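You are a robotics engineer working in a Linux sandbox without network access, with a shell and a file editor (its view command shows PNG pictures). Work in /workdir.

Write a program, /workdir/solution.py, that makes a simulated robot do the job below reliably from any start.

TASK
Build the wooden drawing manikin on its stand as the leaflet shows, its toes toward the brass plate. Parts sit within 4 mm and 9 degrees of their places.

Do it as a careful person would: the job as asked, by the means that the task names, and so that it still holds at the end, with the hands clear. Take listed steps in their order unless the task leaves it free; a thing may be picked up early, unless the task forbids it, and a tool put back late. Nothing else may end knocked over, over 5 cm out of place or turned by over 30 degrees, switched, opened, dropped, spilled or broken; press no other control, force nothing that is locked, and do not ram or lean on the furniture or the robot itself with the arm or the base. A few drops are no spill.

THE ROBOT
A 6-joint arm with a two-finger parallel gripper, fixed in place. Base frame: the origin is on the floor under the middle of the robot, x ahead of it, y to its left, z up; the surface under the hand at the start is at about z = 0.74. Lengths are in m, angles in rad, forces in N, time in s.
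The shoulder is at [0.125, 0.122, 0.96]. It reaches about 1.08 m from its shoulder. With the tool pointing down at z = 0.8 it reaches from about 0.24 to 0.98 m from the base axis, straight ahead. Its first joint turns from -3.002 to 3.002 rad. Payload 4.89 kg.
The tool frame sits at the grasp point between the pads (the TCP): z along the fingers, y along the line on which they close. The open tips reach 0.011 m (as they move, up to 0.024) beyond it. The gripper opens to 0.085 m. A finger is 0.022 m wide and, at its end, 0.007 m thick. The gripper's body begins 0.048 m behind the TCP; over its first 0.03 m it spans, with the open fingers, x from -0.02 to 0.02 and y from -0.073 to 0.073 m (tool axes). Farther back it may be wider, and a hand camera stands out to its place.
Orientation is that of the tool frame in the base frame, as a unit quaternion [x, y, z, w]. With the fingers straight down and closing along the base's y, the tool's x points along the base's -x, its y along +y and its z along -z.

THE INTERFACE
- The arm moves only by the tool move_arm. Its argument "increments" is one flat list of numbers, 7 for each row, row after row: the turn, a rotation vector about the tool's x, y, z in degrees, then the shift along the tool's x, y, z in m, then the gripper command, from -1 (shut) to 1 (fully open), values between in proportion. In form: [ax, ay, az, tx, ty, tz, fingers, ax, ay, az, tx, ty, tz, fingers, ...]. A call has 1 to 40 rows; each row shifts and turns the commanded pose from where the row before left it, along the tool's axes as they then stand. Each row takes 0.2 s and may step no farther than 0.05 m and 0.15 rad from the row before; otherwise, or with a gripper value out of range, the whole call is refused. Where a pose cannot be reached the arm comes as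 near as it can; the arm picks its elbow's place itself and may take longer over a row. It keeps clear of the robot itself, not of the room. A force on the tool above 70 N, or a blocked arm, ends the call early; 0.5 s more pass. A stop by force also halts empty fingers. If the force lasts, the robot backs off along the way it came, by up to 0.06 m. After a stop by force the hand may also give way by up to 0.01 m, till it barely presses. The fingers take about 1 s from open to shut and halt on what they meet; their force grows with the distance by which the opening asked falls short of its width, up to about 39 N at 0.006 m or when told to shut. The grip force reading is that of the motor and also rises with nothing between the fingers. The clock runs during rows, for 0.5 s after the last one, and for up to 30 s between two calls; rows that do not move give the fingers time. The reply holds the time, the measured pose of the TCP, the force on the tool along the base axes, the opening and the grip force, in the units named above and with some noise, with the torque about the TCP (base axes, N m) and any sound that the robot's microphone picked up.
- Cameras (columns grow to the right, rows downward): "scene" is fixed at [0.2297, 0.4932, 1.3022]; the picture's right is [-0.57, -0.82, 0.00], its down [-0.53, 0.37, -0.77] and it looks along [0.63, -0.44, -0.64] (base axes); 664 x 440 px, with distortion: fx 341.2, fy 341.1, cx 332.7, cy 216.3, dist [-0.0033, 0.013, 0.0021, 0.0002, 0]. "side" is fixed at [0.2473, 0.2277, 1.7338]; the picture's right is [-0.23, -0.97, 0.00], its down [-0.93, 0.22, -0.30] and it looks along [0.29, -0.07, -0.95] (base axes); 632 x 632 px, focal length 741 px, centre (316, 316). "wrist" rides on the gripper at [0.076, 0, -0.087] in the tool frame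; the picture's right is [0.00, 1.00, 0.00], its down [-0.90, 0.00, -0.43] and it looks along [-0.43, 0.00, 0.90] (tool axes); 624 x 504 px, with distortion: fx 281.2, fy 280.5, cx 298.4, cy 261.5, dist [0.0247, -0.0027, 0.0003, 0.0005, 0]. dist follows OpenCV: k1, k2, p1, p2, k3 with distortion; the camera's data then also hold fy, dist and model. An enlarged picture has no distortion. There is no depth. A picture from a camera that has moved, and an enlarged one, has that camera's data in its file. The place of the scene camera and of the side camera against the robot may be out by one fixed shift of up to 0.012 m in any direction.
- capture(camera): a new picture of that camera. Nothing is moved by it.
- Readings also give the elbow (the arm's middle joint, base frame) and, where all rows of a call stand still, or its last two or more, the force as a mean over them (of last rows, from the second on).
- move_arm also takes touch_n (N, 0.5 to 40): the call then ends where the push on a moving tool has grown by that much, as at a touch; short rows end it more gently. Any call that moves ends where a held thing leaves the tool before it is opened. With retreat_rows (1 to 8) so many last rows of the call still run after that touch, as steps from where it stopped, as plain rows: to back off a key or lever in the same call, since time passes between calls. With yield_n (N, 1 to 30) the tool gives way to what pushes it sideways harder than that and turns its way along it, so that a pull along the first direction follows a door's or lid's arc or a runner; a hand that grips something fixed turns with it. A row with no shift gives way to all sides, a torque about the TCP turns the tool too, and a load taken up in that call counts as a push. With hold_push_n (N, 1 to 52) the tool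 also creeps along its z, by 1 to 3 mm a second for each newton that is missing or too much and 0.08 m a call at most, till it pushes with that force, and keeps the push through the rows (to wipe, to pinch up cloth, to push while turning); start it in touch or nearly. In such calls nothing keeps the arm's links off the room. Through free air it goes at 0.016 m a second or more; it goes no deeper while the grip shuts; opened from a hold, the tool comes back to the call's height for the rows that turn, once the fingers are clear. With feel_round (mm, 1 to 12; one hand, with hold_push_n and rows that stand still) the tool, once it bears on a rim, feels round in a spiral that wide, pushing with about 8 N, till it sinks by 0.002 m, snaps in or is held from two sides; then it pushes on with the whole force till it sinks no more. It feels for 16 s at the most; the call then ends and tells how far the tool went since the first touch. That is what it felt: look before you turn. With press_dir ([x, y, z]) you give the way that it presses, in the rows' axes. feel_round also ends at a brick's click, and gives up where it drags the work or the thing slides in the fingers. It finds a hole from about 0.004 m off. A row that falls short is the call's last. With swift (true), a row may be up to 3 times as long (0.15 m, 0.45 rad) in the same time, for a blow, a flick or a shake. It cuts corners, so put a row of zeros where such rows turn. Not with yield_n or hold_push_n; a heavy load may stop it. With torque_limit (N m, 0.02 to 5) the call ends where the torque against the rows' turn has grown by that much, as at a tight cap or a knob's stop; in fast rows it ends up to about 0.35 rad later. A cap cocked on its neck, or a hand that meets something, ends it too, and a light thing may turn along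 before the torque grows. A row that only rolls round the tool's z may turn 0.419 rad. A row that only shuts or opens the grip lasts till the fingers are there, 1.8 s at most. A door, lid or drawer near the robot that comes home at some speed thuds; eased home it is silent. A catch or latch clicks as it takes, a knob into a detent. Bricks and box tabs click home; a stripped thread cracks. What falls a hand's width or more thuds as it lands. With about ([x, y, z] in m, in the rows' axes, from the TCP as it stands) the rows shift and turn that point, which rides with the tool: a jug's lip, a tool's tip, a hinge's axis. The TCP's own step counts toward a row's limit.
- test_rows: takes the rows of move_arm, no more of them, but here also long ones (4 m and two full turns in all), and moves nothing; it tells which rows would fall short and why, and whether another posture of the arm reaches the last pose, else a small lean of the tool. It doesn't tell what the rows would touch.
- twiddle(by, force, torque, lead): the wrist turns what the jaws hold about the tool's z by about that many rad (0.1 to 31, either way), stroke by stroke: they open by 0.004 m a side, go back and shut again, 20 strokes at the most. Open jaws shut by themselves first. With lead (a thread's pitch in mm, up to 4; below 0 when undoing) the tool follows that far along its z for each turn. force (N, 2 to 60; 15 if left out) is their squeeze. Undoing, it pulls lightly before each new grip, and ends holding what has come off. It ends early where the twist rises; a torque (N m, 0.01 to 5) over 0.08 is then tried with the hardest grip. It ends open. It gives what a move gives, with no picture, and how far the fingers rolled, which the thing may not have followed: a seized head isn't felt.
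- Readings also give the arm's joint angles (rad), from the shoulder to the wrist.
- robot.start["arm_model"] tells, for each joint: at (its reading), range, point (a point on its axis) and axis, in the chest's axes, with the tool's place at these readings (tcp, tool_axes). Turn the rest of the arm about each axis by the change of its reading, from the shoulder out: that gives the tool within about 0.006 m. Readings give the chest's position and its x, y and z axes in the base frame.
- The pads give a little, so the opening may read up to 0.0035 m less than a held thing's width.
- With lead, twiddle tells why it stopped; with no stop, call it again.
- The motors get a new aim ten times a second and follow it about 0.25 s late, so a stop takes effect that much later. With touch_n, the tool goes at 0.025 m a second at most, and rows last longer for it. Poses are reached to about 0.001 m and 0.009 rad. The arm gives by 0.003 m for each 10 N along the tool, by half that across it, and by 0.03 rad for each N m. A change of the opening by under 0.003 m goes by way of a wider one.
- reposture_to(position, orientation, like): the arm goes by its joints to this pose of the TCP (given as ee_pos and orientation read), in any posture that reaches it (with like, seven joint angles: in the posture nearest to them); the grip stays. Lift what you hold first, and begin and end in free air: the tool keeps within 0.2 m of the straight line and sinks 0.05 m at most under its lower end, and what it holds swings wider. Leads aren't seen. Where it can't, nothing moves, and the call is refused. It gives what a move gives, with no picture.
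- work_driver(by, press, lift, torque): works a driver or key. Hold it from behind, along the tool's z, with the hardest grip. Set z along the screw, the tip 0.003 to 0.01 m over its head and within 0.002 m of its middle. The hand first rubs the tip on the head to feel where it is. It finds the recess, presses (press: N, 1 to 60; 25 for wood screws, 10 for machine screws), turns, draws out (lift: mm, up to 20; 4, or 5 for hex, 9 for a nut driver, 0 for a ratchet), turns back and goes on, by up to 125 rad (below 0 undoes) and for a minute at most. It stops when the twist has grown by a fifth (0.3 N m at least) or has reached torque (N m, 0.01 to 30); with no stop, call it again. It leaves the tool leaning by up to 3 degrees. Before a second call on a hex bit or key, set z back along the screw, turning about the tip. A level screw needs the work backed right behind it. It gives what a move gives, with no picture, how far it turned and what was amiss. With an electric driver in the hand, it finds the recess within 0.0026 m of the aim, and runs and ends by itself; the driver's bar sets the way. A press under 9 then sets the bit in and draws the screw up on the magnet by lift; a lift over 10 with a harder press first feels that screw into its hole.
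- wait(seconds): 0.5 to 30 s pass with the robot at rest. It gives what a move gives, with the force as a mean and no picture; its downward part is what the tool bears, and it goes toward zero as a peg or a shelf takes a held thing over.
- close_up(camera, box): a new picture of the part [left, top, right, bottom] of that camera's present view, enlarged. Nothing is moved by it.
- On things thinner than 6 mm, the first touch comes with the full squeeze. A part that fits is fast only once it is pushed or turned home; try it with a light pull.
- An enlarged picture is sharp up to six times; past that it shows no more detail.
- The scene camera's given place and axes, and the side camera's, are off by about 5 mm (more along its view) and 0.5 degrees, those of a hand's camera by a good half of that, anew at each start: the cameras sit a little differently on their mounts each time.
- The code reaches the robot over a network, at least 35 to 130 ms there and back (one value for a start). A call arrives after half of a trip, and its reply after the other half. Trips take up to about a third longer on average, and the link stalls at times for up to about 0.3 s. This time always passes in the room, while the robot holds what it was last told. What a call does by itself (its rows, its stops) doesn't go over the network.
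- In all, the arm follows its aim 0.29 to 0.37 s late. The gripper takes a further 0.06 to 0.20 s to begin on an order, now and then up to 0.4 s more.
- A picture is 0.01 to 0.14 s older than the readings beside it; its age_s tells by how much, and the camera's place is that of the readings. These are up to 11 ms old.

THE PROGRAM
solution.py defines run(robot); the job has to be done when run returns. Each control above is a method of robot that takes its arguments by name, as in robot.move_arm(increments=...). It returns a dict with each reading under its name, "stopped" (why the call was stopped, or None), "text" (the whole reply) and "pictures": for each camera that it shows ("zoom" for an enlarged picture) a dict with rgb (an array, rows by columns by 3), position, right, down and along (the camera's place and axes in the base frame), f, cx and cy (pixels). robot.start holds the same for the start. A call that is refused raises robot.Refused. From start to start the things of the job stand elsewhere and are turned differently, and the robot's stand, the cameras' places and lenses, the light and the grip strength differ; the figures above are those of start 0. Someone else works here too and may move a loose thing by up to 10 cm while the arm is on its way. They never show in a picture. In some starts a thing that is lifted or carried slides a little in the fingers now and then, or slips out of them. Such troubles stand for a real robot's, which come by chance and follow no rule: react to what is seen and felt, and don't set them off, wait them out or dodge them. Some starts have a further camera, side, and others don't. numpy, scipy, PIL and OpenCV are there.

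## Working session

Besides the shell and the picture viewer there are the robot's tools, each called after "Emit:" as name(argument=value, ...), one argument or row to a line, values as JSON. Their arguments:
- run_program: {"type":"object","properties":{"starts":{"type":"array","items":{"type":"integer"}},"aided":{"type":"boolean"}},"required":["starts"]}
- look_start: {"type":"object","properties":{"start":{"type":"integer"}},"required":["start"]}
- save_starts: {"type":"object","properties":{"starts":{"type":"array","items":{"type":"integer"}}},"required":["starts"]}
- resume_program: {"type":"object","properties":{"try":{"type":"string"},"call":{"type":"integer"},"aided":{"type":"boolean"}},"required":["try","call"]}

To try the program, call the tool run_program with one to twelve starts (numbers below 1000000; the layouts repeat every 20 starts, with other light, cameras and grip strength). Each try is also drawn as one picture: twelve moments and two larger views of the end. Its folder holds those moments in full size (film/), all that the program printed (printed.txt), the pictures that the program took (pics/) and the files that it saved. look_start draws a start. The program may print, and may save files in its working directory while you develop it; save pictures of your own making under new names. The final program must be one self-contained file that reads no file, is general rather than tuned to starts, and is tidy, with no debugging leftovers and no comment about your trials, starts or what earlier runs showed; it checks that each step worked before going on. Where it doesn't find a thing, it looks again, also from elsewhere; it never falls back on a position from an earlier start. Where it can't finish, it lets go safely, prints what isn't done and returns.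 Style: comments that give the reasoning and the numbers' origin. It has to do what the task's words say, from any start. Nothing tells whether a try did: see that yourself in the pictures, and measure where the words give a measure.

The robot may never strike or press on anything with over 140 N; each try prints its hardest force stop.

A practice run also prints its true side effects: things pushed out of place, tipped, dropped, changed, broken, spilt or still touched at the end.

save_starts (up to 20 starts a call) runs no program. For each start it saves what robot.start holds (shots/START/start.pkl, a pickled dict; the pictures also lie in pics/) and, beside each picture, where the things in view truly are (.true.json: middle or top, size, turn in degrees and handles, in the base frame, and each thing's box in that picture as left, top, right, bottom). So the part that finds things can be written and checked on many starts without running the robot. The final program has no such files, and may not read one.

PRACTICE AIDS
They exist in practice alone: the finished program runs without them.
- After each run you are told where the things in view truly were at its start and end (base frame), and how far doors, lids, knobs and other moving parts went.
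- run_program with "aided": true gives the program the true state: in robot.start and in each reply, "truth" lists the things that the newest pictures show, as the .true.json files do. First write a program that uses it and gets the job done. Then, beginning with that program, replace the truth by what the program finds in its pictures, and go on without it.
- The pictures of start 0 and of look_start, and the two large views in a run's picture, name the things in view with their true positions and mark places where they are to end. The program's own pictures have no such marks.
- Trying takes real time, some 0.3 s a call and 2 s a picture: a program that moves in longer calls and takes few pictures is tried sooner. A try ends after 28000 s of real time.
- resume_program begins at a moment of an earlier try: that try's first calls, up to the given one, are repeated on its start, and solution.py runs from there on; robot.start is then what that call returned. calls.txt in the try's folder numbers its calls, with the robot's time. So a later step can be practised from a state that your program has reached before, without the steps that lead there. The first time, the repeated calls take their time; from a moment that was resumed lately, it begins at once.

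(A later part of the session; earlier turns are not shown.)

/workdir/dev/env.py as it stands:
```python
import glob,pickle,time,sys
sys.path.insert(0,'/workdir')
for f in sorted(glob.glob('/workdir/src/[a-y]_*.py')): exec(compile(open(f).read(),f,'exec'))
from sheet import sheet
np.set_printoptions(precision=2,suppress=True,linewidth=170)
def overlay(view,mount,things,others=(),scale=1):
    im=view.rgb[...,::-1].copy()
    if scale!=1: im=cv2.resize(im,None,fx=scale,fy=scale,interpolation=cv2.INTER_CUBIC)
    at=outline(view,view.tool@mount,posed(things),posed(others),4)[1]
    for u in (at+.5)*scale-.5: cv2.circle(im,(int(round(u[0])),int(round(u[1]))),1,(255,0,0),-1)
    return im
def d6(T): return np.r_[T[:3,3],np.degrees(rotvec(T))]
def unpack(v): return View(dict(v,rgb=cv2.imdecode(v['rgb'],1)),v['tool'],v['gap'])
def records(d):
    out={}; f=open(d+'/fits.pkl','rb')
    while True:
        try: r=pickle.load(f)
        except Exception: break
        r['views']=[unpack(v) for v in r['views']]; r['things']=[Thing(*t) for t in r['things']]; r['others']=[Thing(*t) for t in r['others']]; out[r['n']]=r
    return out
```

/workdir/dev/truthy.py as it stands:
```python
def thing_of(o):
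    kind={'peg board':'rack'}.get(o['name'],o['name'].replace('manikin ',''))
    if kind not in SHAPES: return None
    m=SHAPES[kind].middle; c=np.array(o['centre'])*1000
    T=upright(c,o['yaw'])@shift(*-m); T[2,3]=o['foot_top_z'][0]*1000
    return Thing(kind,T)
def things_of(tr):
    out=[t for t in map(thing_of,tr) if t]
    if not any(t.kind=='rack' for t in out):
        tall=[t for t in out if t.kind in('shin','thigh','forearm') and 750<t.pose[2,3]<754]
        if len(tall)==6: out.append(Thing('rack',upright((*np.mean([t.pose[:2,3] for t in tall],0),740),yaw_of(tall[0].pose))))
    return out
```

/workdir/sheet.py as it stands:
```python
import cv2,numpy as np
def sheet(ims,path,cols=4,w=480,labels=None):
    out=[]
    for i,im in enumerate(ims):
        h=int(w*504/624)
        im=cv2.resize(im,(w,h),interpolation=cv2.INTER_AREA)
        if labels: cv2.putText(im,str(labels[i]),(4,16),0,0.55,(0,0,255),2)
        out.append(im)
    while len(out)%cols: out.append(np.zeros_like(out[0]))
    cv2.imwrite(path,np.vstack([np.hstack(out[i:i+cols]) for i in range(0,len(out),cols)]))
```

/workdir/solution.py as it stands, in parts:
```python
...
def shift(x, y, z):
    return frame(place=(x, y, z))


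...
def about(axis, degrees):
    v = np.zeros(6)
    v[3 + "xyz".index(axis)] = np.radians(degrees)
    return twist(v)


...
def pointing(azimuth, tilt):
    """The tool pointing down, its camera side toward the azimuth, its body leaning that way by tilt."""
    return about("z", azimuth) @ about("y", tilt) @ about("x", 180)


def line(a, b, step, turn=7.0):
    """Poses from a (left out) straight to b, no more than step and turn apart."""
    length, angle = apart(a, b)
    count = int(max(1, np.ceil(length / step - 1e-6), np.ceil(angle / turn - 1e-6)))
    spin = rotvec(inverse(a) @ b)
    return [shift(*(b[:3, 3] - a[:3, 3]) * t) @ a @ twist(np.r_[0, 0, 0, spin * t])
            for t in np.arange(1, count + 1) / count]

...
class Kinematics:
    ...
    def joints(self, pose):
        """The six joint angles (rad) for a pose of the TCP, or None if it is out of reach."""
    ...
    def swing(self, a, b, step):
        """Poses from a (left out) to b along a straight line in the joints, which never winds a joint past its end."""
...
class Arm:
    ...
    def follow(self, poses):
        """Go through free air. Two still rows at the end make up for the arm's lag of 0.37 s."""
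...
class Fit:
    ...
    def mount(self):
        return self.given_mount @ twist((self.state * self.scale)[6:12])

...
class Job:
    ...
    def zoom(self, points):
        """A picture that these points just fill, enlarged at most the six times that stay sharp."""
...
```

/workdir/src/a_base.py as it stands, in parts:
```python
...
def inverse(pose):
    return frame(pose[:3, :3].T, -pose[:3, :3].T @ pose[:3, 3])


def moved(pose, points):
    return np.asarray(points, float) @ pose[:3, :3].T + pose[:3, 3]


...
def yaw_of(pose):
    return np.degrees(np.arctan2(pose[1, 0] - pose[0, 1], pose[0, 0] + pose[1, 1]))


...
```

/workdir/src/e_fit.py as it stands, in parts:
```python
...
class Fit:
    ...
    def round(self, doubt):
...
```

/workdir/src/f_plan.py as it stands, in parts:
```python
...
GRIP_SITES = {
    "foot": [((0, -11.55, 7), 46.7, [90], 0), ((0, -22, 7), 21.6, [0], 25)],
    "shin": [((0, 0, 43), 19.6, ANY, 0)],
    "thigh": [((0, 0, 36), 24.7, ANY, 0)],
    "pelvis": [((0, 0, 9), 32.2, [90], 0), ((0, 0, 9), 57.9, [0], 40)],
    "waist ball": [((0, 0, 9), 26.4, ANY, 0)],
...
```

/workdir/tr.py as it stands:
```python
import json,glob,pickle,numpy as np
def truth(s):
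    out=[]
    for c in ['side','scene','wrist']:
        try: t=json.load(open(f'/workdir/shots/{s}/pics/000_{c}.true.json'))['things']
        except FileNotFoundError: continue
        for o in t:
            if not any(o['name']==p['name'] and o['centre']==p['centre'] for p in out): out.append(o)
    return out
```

View /workdir/start0/pics/000_scene.png

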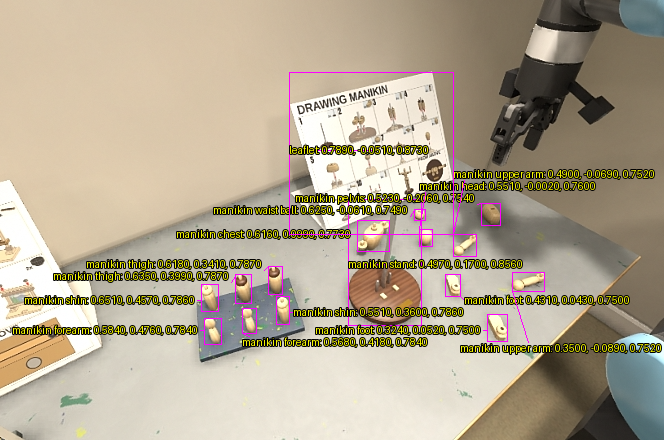

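View /workdir/start0/pics/000_side.png

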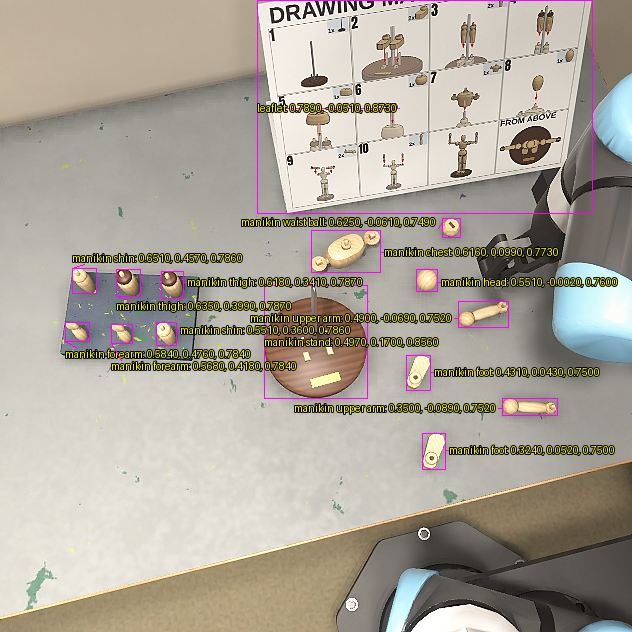

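```bash
cd /workdir; ls -la runs/008_start2 runs/010_start0 runs/007_start* | head -60; cat > dev/t3.py <<'E'
exec(open('/workdir/dev/env.py').read())
ims=[]
for s in range(20):
    st=pickle.load(open(f'/workdir/shots/{s}/start.pkl','rb'))
    ims.append(st['pictures']['scene']['rgb'][...,::-1].copy())
    print(s,list(st['pictures']),st['ee_pos'],st['chest position'],st['pictures']['scene']['position'],st['pictures']['wrist']['rgb'].shape,round(st['pictures']['wrist']['f']))
sheet(ims,'/workdir/pics/a.png',4,450,range(20))
E
python3 dev/t3.py
```

```text
runs/007_start0:
total 900
drwxr-xr-x  2 agent agent   4096 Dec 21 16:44 .
drwxr-xr-x 14 agent agent   4096 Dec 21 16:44 ..
-rw-r--r--  1 agent agent     51 Jan  1  1970 calls.txt
-rw-r--r--  1 agent agent 891159 Jan  1  1970 film.png
-rw-r--r--  1 agent agent    877 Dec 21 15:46 printed.txt
-rw-r--r--  1 agent agent  10105 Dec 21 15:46 solution.py

runs/007_start1:
total 932
drwxr-xr-x  2 agent agent   4096 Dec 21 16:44 .
drwxr-xr-x 14 agent agent   4096 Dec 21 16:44 ..
-rw-r--r--  1 agent agent     51 Jan  1  1970 calls.txt
-rw-r--r--  1 agent agent 923810 Jan  1  1970 film.png
-rw-r--r--  1 agent agent    877 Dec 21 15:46 printed.txt
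-rw-r--r--  1 agent agent  10105 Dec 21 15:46 solution.py

runs/007_start2:
total 1020
drwxr-xr-x  2 agent agent    4096 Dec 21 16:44 .
drwxr-xr-x 14 agent agent    4096 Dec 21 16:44 ..
-rw-r--r--  1 agent agent      51 Jan  1  1970 calls.txt
-rw-r--r--  1 agent agent 1013452 Jan  1  1970 film.png
-rw-r--r--  1 agent agent     877 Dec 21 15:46 printed.txt
-rw-r--r--  1 agent agent   10105 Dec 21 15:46 solution.py

runs/007_start3:
total 984
drwxr-xr-x  2 agent agent   4096 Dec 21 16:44 .
drwxr-xr-x 14 agent agent   4096 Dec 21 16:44 ..
-rw-r--r--  1 agent agent     51 Jan  1  1970 calls.txt
-rw-r--r--  1 agent agent 977570 Jan  1  1970 film.png
-rw-r--r--  1 agent agent    877 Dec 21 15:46 printed.txt
-rw-r--r--  1 agent agent  10105 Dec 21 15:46 solution.py

runs/008_start2:
total 12504
drwxr-xr-x  2 agent agent     4096 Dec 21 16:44 .
drwxr-xr-x 14 agent agent     4096 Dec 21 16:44 ..
-rw-r--r--  1 agent agent      681 Jan  1  1970 calls.txt
-rw-r--r--  1 agent agent  1265329 Jan  1  1970 film.png
-rw-r--r--  1 agent agent        3 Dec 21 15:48 printed.txt
-rw-r--r--  1 agent agent    10135 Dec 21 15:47 solution.py
-rw-r--r--  1 agent agent 11509148 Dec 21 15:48 survey.pkl

runs/010_start0:
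total 24412
drwxr-xr-x  2 agent agent     4096 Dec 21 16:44 .
drwxr-xr-x 14 agent agent     4096 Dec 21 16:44 ..
-rw-r--r--  1 agent agent     3556 Jan  1  1970 calls.txt
-rw-r--r--  1 agent agent  1400526 Jan  1  1970 film.png
-rw-r--r--  1 agent agent 21322692 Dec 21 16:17 fits.pkl
-rw-r--r--  1 agent agent    13492 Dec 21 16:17 log.txt
-rw-r--r--  1 agent agent    71669 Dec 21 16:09 ov_001_calibrate_stand.jpg
-rw-r--r--  1 agent agent    71730 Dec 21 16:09 ov_002_calibrate_stand.jpg
-rw-r--r--  1 agent agent    56659 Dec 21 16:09 ov_003_pick_foot.jpg
-rw-r--r--  1 agent agent    64246 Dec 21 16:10 ov_004_check_load_foot.jpg
-rw-r--r--  1 agent agent    56509 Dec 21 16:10 ov_005_check_stand_stand.jpg
-rw-r--r--  1 agent agent    58985 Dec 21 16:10 ov_006_place_foot.jpg
0 ['scene', 'wrist', 'side'] [0.4594, -0.0627, 1.0062] [0.0, -0.0001, 0.9601] [0.23 0.49 1.3 ] (504, 624, 3) 281
1 ['scene', 'wrist', 'side'] [0.35, -0.4648, 1.044] [-0.0001, 0.0, 0.9601] [0.41 0.64 1.46] (504, 624, 3) 281
2 ['scene', 'wrist', 'side'] [0.5347, 0.1671, 1.0663] [-0.0002, -0.0002, 0.9602] [ 0.4  -0.49  1.46] (504, 624, 3) 281
3 ['scene', 'wrist', 'side'] [0.4497, -0.3336, 1.0371] [-0.0, 0.0, 0.9598] [0.4  0.49 1.3 ] (504, 624, 3) 281
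4 ['scene', 'wrist', 'side'] [0.4376, 0.2287, 1.0444] [0.0001, -0.0, 0.9601] [0.23 0.64 1.3 ] (504, 624, 3) 281
5 ['scene', 'wrist', 'side'] [0.3289, -0.3742, 1.0627] [0.0001, -0.0001, 0.96] [0.41 0.64 1.47] (504, 624, 3) 281
6 ['scene', 'wrist', 'side'] [0.5602, 0.0886, 1.0822] [0.0001, -0.0, 0.9601] [0.05 0.49 1.46] (504, 624, 3) 281
7 ['scene', 'wrist', 'side'] [0.5521, -0.0971, 1.0862] [-0.0001, 0.0, 0.9602] [ 0.4  -0.64  1.46] (504, 624, 3) 281
8 ['scene', 'wrist', 'side'] [0.517, 0.1853, 1.0042] [-0.0001, -0.0001, 0.9599] [ 0.4  -0.64  1.3 ] (504, 624, 3) 281
9 ['scene', 'wrist', 'side'] [0.5752, -0.0078, 1.0689] [-0.0001, -0.0001, 0.9601] [0.4  0.49 1.3 ] (504, 624, 3) 281
10 ['scene', 'wrist', 'side'] [0.4314, -0.0913, 1.0376] [0.0001, -0.0, 0.96] [ 0.23 -0.5   1.46] (504, 624, 3) 281
11 ['scene', 'wrist', 'side'] [0.5504, 0.1042, 1.01] [0.0002, 0.0, 0.9601] [ 0.23 -0.49  1.3 ] (504, 624, 3) 281
12 ['scene', 'wrist', 'side'] [0.589, 0.1419, 1.0126] [0.0001, -0.0001, 0.96] [ 0.41 -0.64  1.46] (504, 624, 3) 281
13 ['scene', 'wrist', 'side'] [0.2449, -0.4138, 0.9905] [-0.0001, -0.0, 0.9601] [0.41 0.49 1.46] (504, 624, 3) 281
14 ['scene', 'wrist', 'side'] [0.5585, 0.0459, 1.0743] [0.0, -0.0001, 0.9604] [ 0.41 -0.5   1.46] (504, 624, 3) 281
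15 ['scene', 'wrist', 'side'] [0.2948, -0.5058, 1.0528] [-0.0001, 0.0001, 0.96] [0.4  0.64 1.47] (504, 624, 3) 281
16 ['scene', 'wrist', 'side'] [0.4088, -0.378, 1.0145] [0.0001, 0.0, 0.9601] [0.4  0.64 1.3 ] (504, 624, 3) 281
17 ['scene', 'wrist', 'side'] [0.5682, -0.0755, 1.0073] [0.0002, 0.0, 0.9599] [ 0.23 -0.5   1.3 ] (504, 624, 3) 281
18 ['scene', 'wrist', 'side'] [0.5941, -0.2228, 1.0548] [-0.0001, -0.0001, 0.9601] [ 0.4  -0.5   1.46] (504, 624, 3) 281
19 ['scene', 'wrist', 'side'] [0.3066, -0.3813, 1.0348] [0.0001, -0.0001, 0.9599] [ 0.4  -0.64  1.3 ] (504, 624, 3) 281
```

View /workdir/pics/a.png

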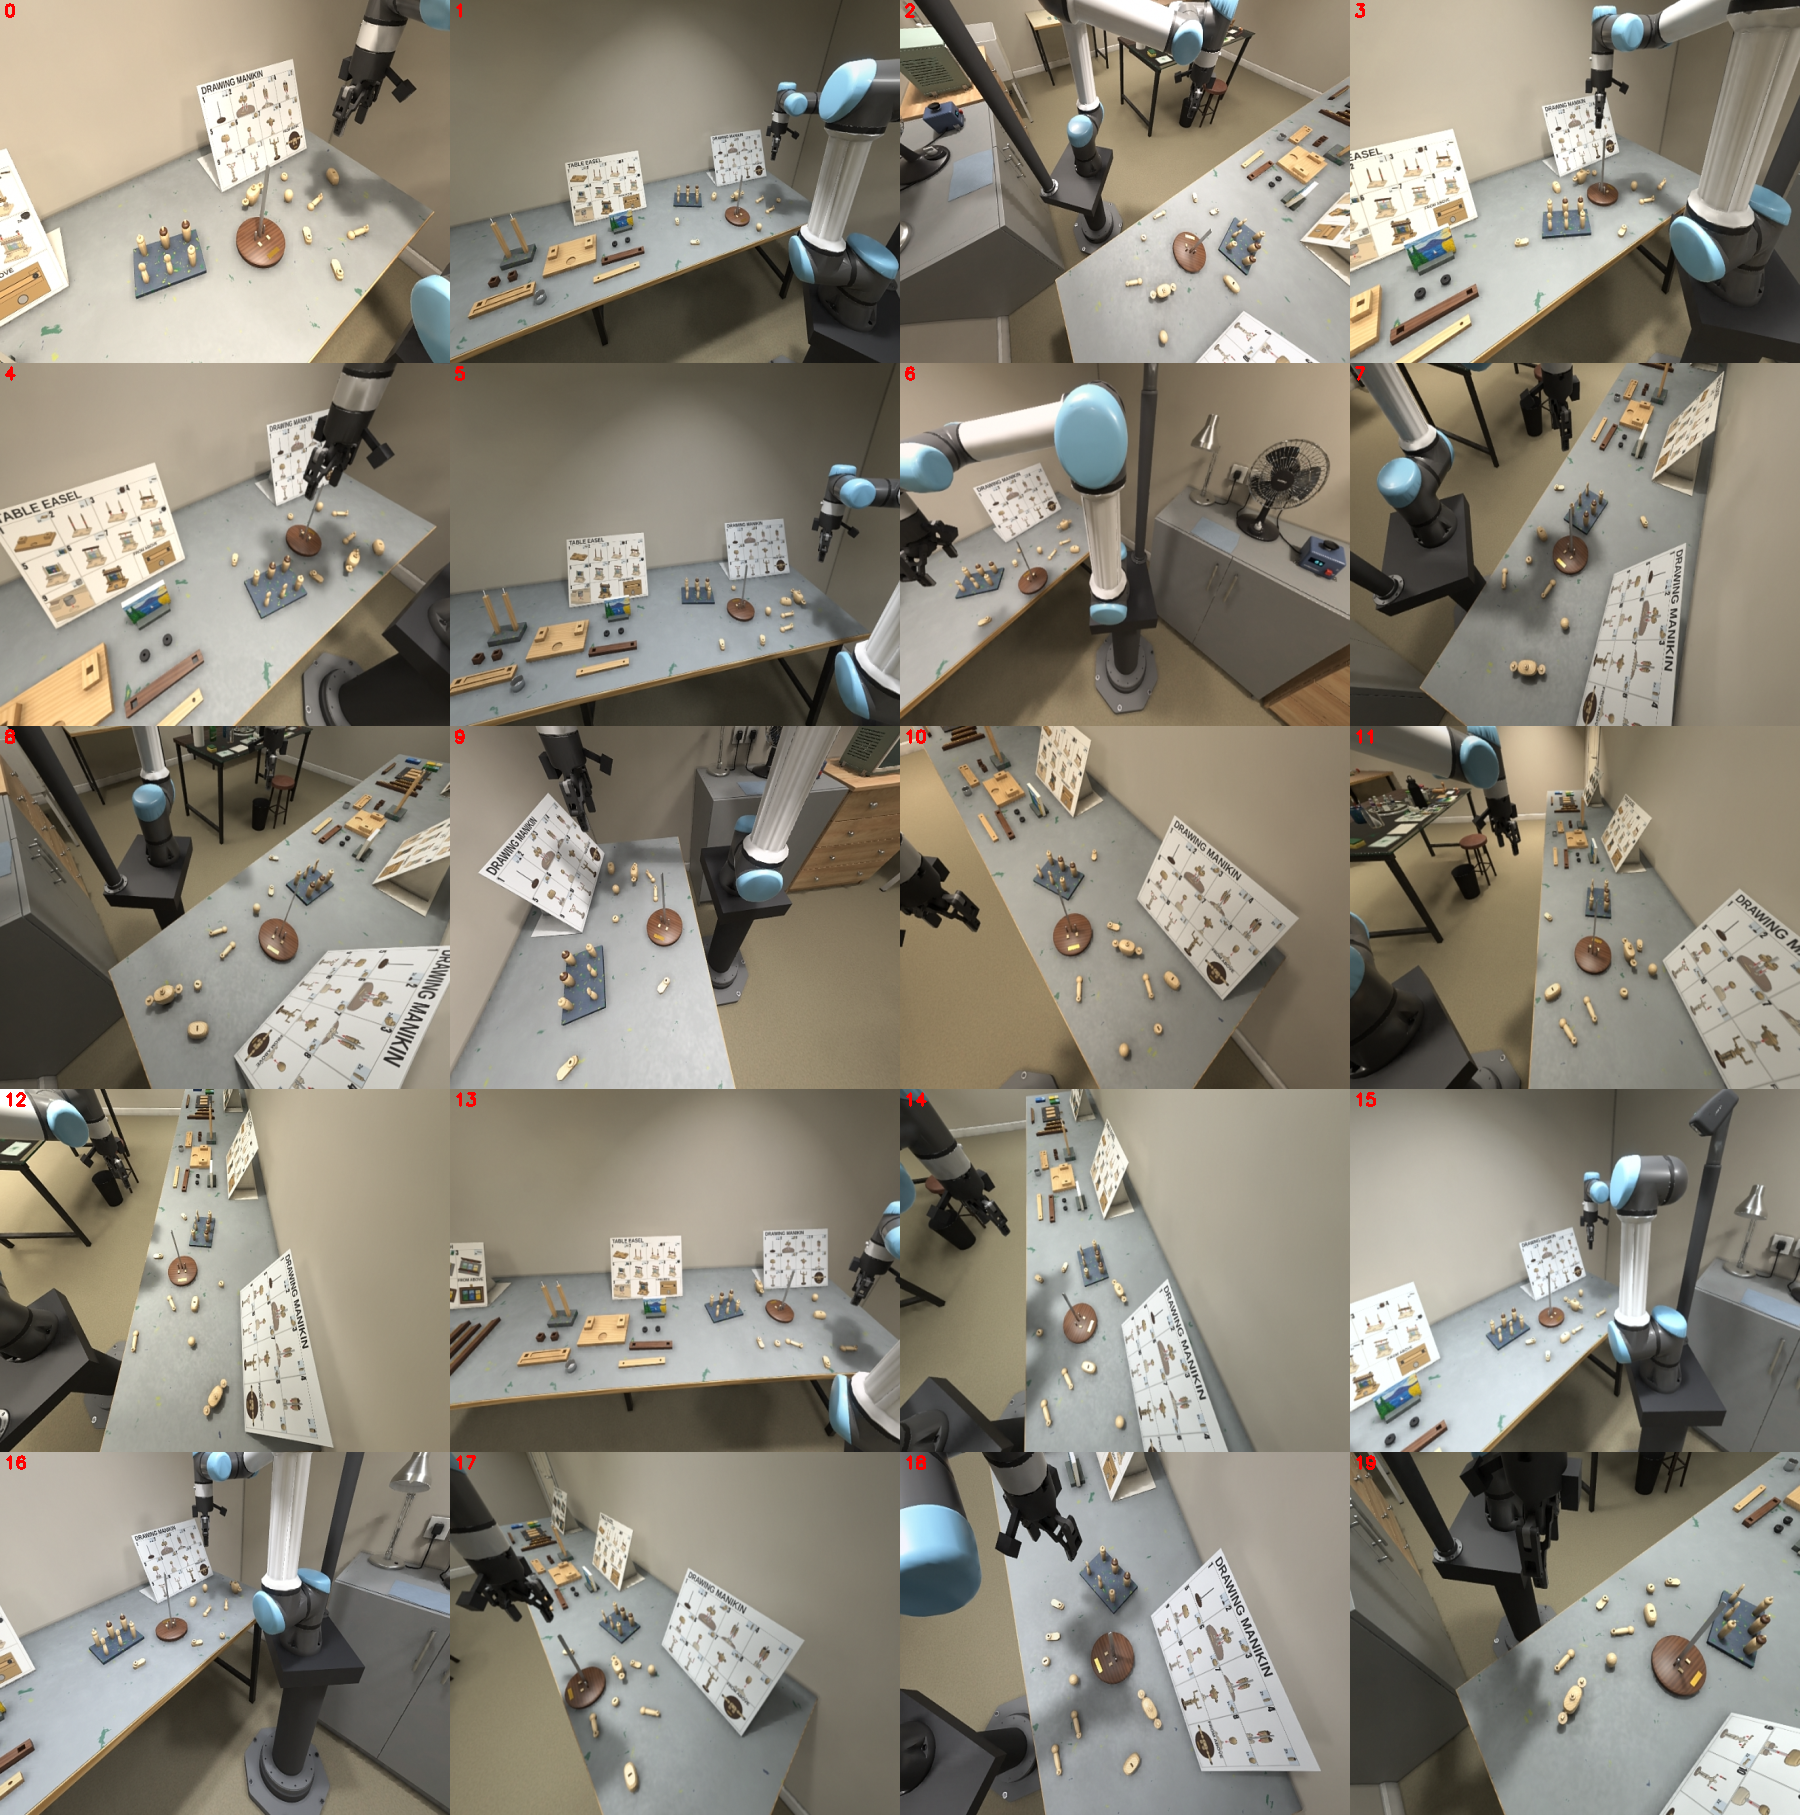

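```bash
cd /workdir; cat > dev/t3.py <<'E'
exec(open('/workdir/dev/env.py').read())
exec(open('/workdir/dev/truthy.py').read())
from tr import truth
for s in range(20):
    tr=truth(s); th=things_of(tr); L=[t for t in th if t.kind=='leaflet']; 
    L=min(L,key=lambda t:np.linalg.norm(t.middle)); I=inverse(L.pose)
    P=np.array([moved(I,t.middle) for t in th if t.kind in GRIP_SITES]); st=[t for t in th if t.kind=='stand'][0]; rk=[t for t in th if t.kind=='rack']
    oth={o['name']:np.round(moved(I,np.array(o['centre'])*1000)[:2]) for o in tr if 'manikin' not in o['name'] and o['name'] not in('leaflet','peg board')}
    near=min(oth.items(),key=lambda kv:np.linalg.norm(kv[1]-moved(I,st.middle)[:2])) if oth else None
    print(s,'leaf',np.round(L.pose[:2,3]),round(yaw_of(L.pose)),'base in leaf',np.round(I[:2,3]),'stand',np.round(moved(I,st.middle)[:2]),'rack',rk and np.round(moved(I,rk[0].middle)[:2]),'parts',len(P),np.round(P.min(0)[:2]),np.round(P.max(0)[:2]),near)
L,m=pickle.load(open('/workdir/runs/008_start2/survey.pkl','rb'))
ims=[cv2.imdecode(p['rgb'],1)[...,::-1].copy() for p,_,_,_ in L]
sheet([ims[i] for i in (0,5,10,15,20,25,21,22,23,24,26,27)],'/workdir/pics/a.png',4,400)
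E
python3 dev/t3.py
```

```text
0 leaf [789. -51.] -93 base in leaf [ -10. -791.] stand [-205. -303.] rack [-449. -212.] parts 14 [-516. -470.] [ 169. -163.] None
1 leaf [ 570. -776.] -138 base in leaf [ -96. -958.] stand [-231. -391.] rack [-459. -164.] parts 14 [-579. -507.] [  96. -111.] NoneTraceback (most recent call last):
  File "/workdir/dev/t3.py", line 6, in <module>
    L=min(L,key=lambda t:np.linalg.norm(t.middle)); I=inverse(L.pose)
ValueError: min() iterable argument is empty
```

View /workdir/pics/a.png

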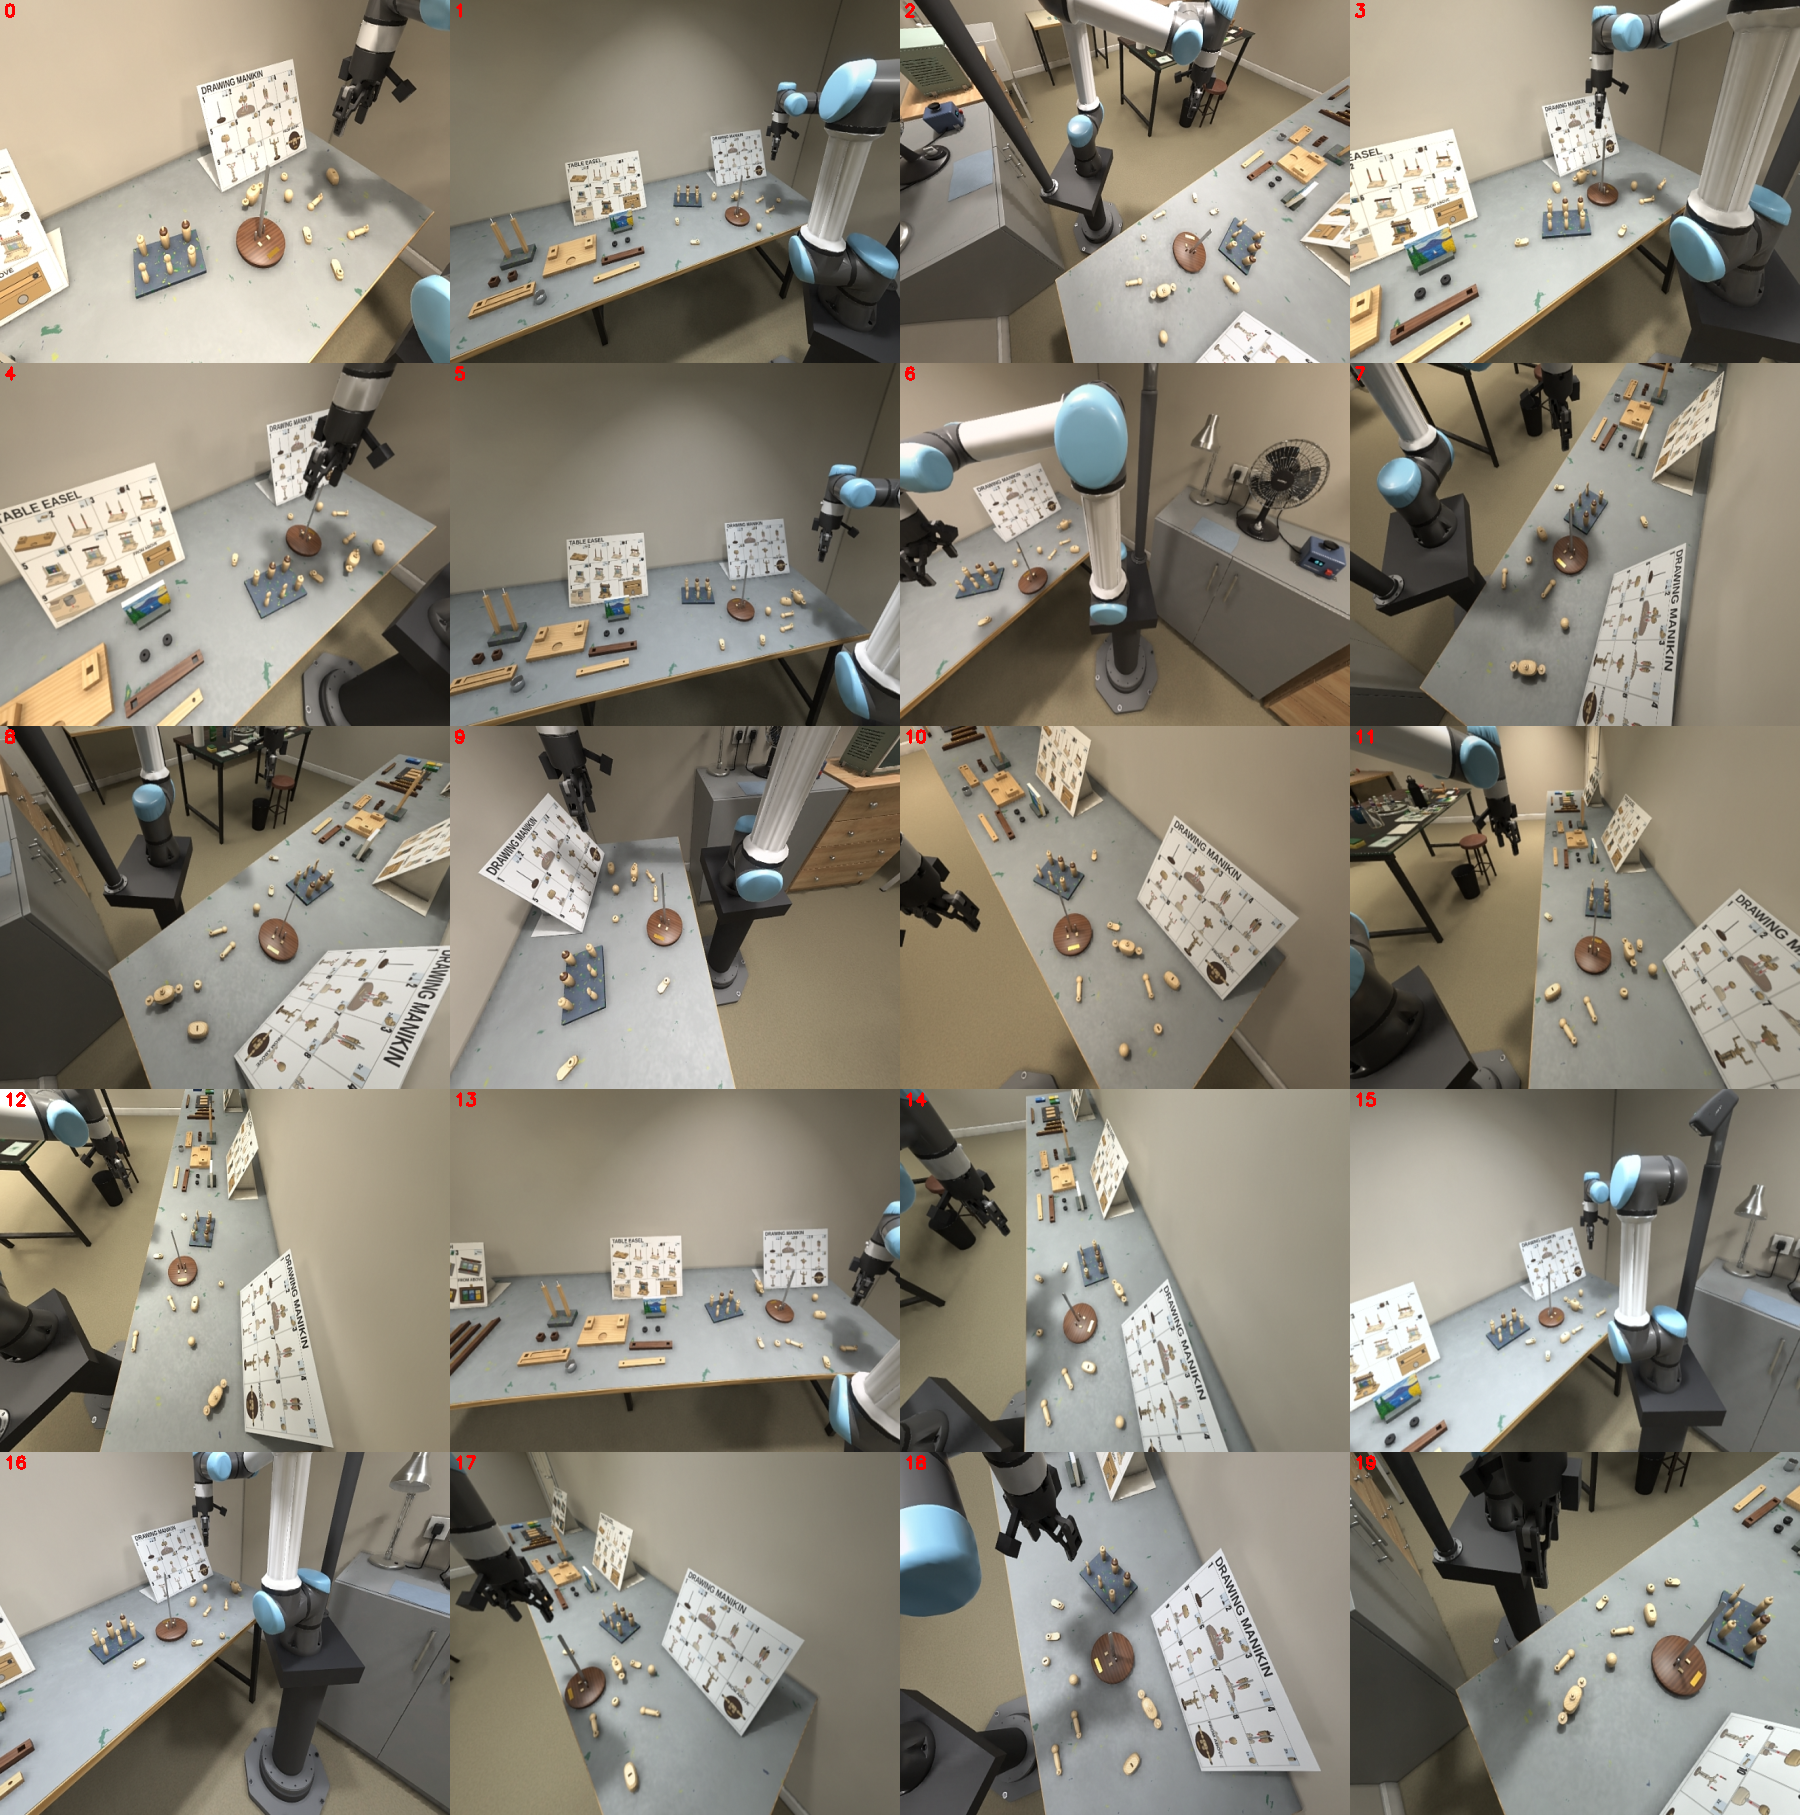

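```bash
cd /workdir; sed -i 's/^    L=min(L,key/    if not L: print(s,"no leaflet"); continue\n    L=min(L,key/' dev/t3.py; sed -i 's/,near)$/)/' dev/t3.py; python3 dev/t3.py
```

```text
0 leaf [789. -51.] -93 base in leaf [ -10. -791.] stand [-205. -303.] rack [-449. -212.] parts 14 [-516. -470.] [ 169. -163.]
1 leaf [ 570. -776.] -138 base in leaf [ -96. -958.] stand [-231. -391.] rack [-459. -164.] parts 14 [-579. -507.] [  96. -111.]
2 no leaflet
3 no leaflet
4 no leaflet
5 no leaflet
6 no leaflet
7 no leaflet
8 no leaflet
9 leaf [ 785. -127.] -94 base in leaf [ -72. -792.] stand [-214. -415.] rack [-366. -148.] parts 14 [-546. -406.] [ 94. -99.]
10 no leaflet
11 no leaflet
12 no leaflet
13 no leaflet
14 no leaflet
15 leaf [ 510. -734.] -140 base in leaf [ -81. -890.] stand [-222. -274.] rack [-444. -212.] parts 14 [-506. -457.] [  28. -172.]
16 leaf [ 593. -606.] -136 base in leaf [   6. -848.] stand [-284. -321.] rack [-485. -215.] parts 14 [-546. -518.] [ 150. -177.]
17 no leaflet
18 no leaflet
19 no leaflet
```

View /workdir/pics/a.png

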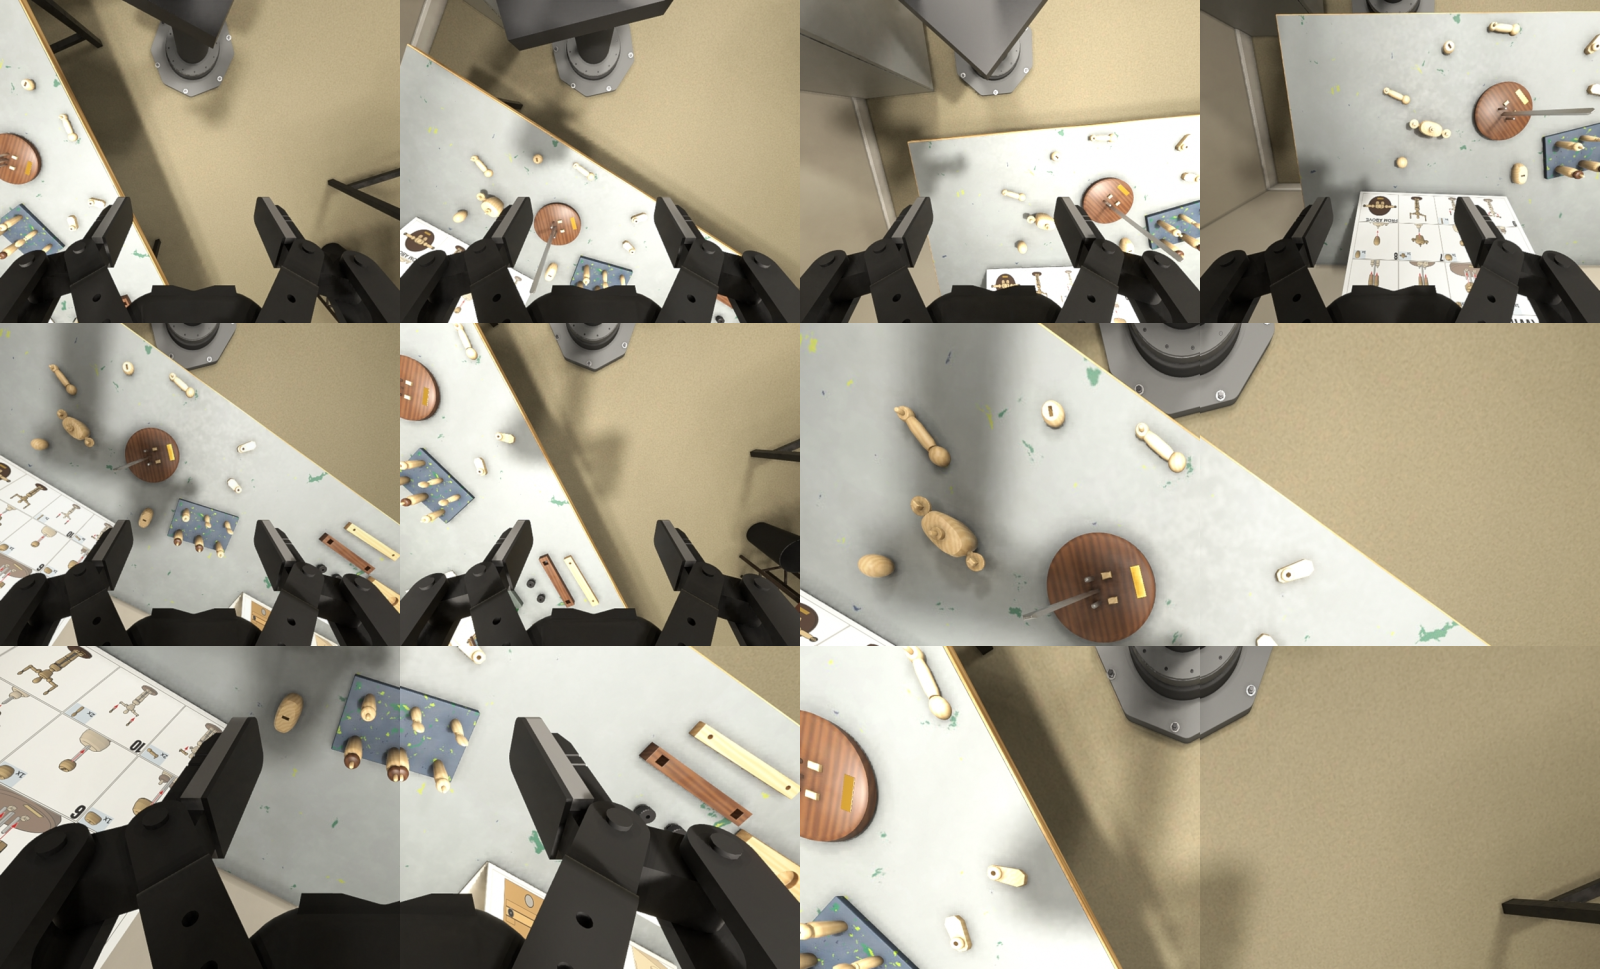

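```bash
cd /workdir; cat > dev/collect.py <<'E'
import pickle,time
def run(robot):
    j=Job(robot); a=j.arm; L=[]; t0=time.time(); TR={}
    raw=robot.close_up
    def note(tr):
        for o in tr or []: TR[(o['name'],tuple(o['centre']))]=o
    note(robot.start['truth'])
    def snap(tag,box=None):
        rp=robot.close_up(camera='wrist',box=[int(v) for v in box or (0,0,624,504)]); p=dict(rp['pictures']['zoom']); p['rgb']=cv2.imencode('.png',p['rgb'])[1]
        L.append((tag,p,a.pose,a.gap)); note(rp.get('truth'))
    up=a.aim.copy(); up[2,3]=1130; a.follow(line(a.aim,up,30))
    for b,t in [(15,0),(15,35),(-17,35),(-17,0),(-50,0),(-50,35)]:
        T=about('z',b)@shift(540,0,1130)@pointing(180,t)
        a.follow(a.kin.swing(a.aim,T,45)); snap('wide')
    th=things_of(list(TR.values())); st=[t for t in th if t.kind=='stand'][0]
    lf=min([t for t in th if t.kind=='leaflet'],key=lambda t:np.linalg.norm(t.middle-st.middle))
    a.picture=lambda box=None: snap('zoom',box)
    sx=moved(inverse(lf.pose),st.middle)[0]
    for x in (-230,30,290):
        c=moved(lf.pose,(sx+x,-300,0)); turn=pointing(yaw_of(lf.pose)-90,-5)
        T=shift(*c+(0,0,470))@turn@shift(*-a.mount[:3,3])
        if a.kin.joints(T) is None: print('no reach',x); continue
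        a.follow(a.kin.swing(a.aim,T,45))
        snap('tile',(0,0,374,302)); snap('tile',(250,0,624,302))
        for t in th:
            p=moved(inverse(lf.pose),t.middle)
            if t.kind!='leaflet' and t.pose[2,3]<745 and abs(p[0]-sx-x)<150: j.zoom(moved(t.pose,t.shape.corners))
    pickle.dump((L,a.mount,list(TR.values())),open('survey.pkl','wb')); print(round(t0)%10000,round(time.time())%10000,len(L))
E
cat src/[a-y]_*.py dev/truthy.py dev/collect.py > solution.py; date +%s | cut -c7-
```

```text
1722
```

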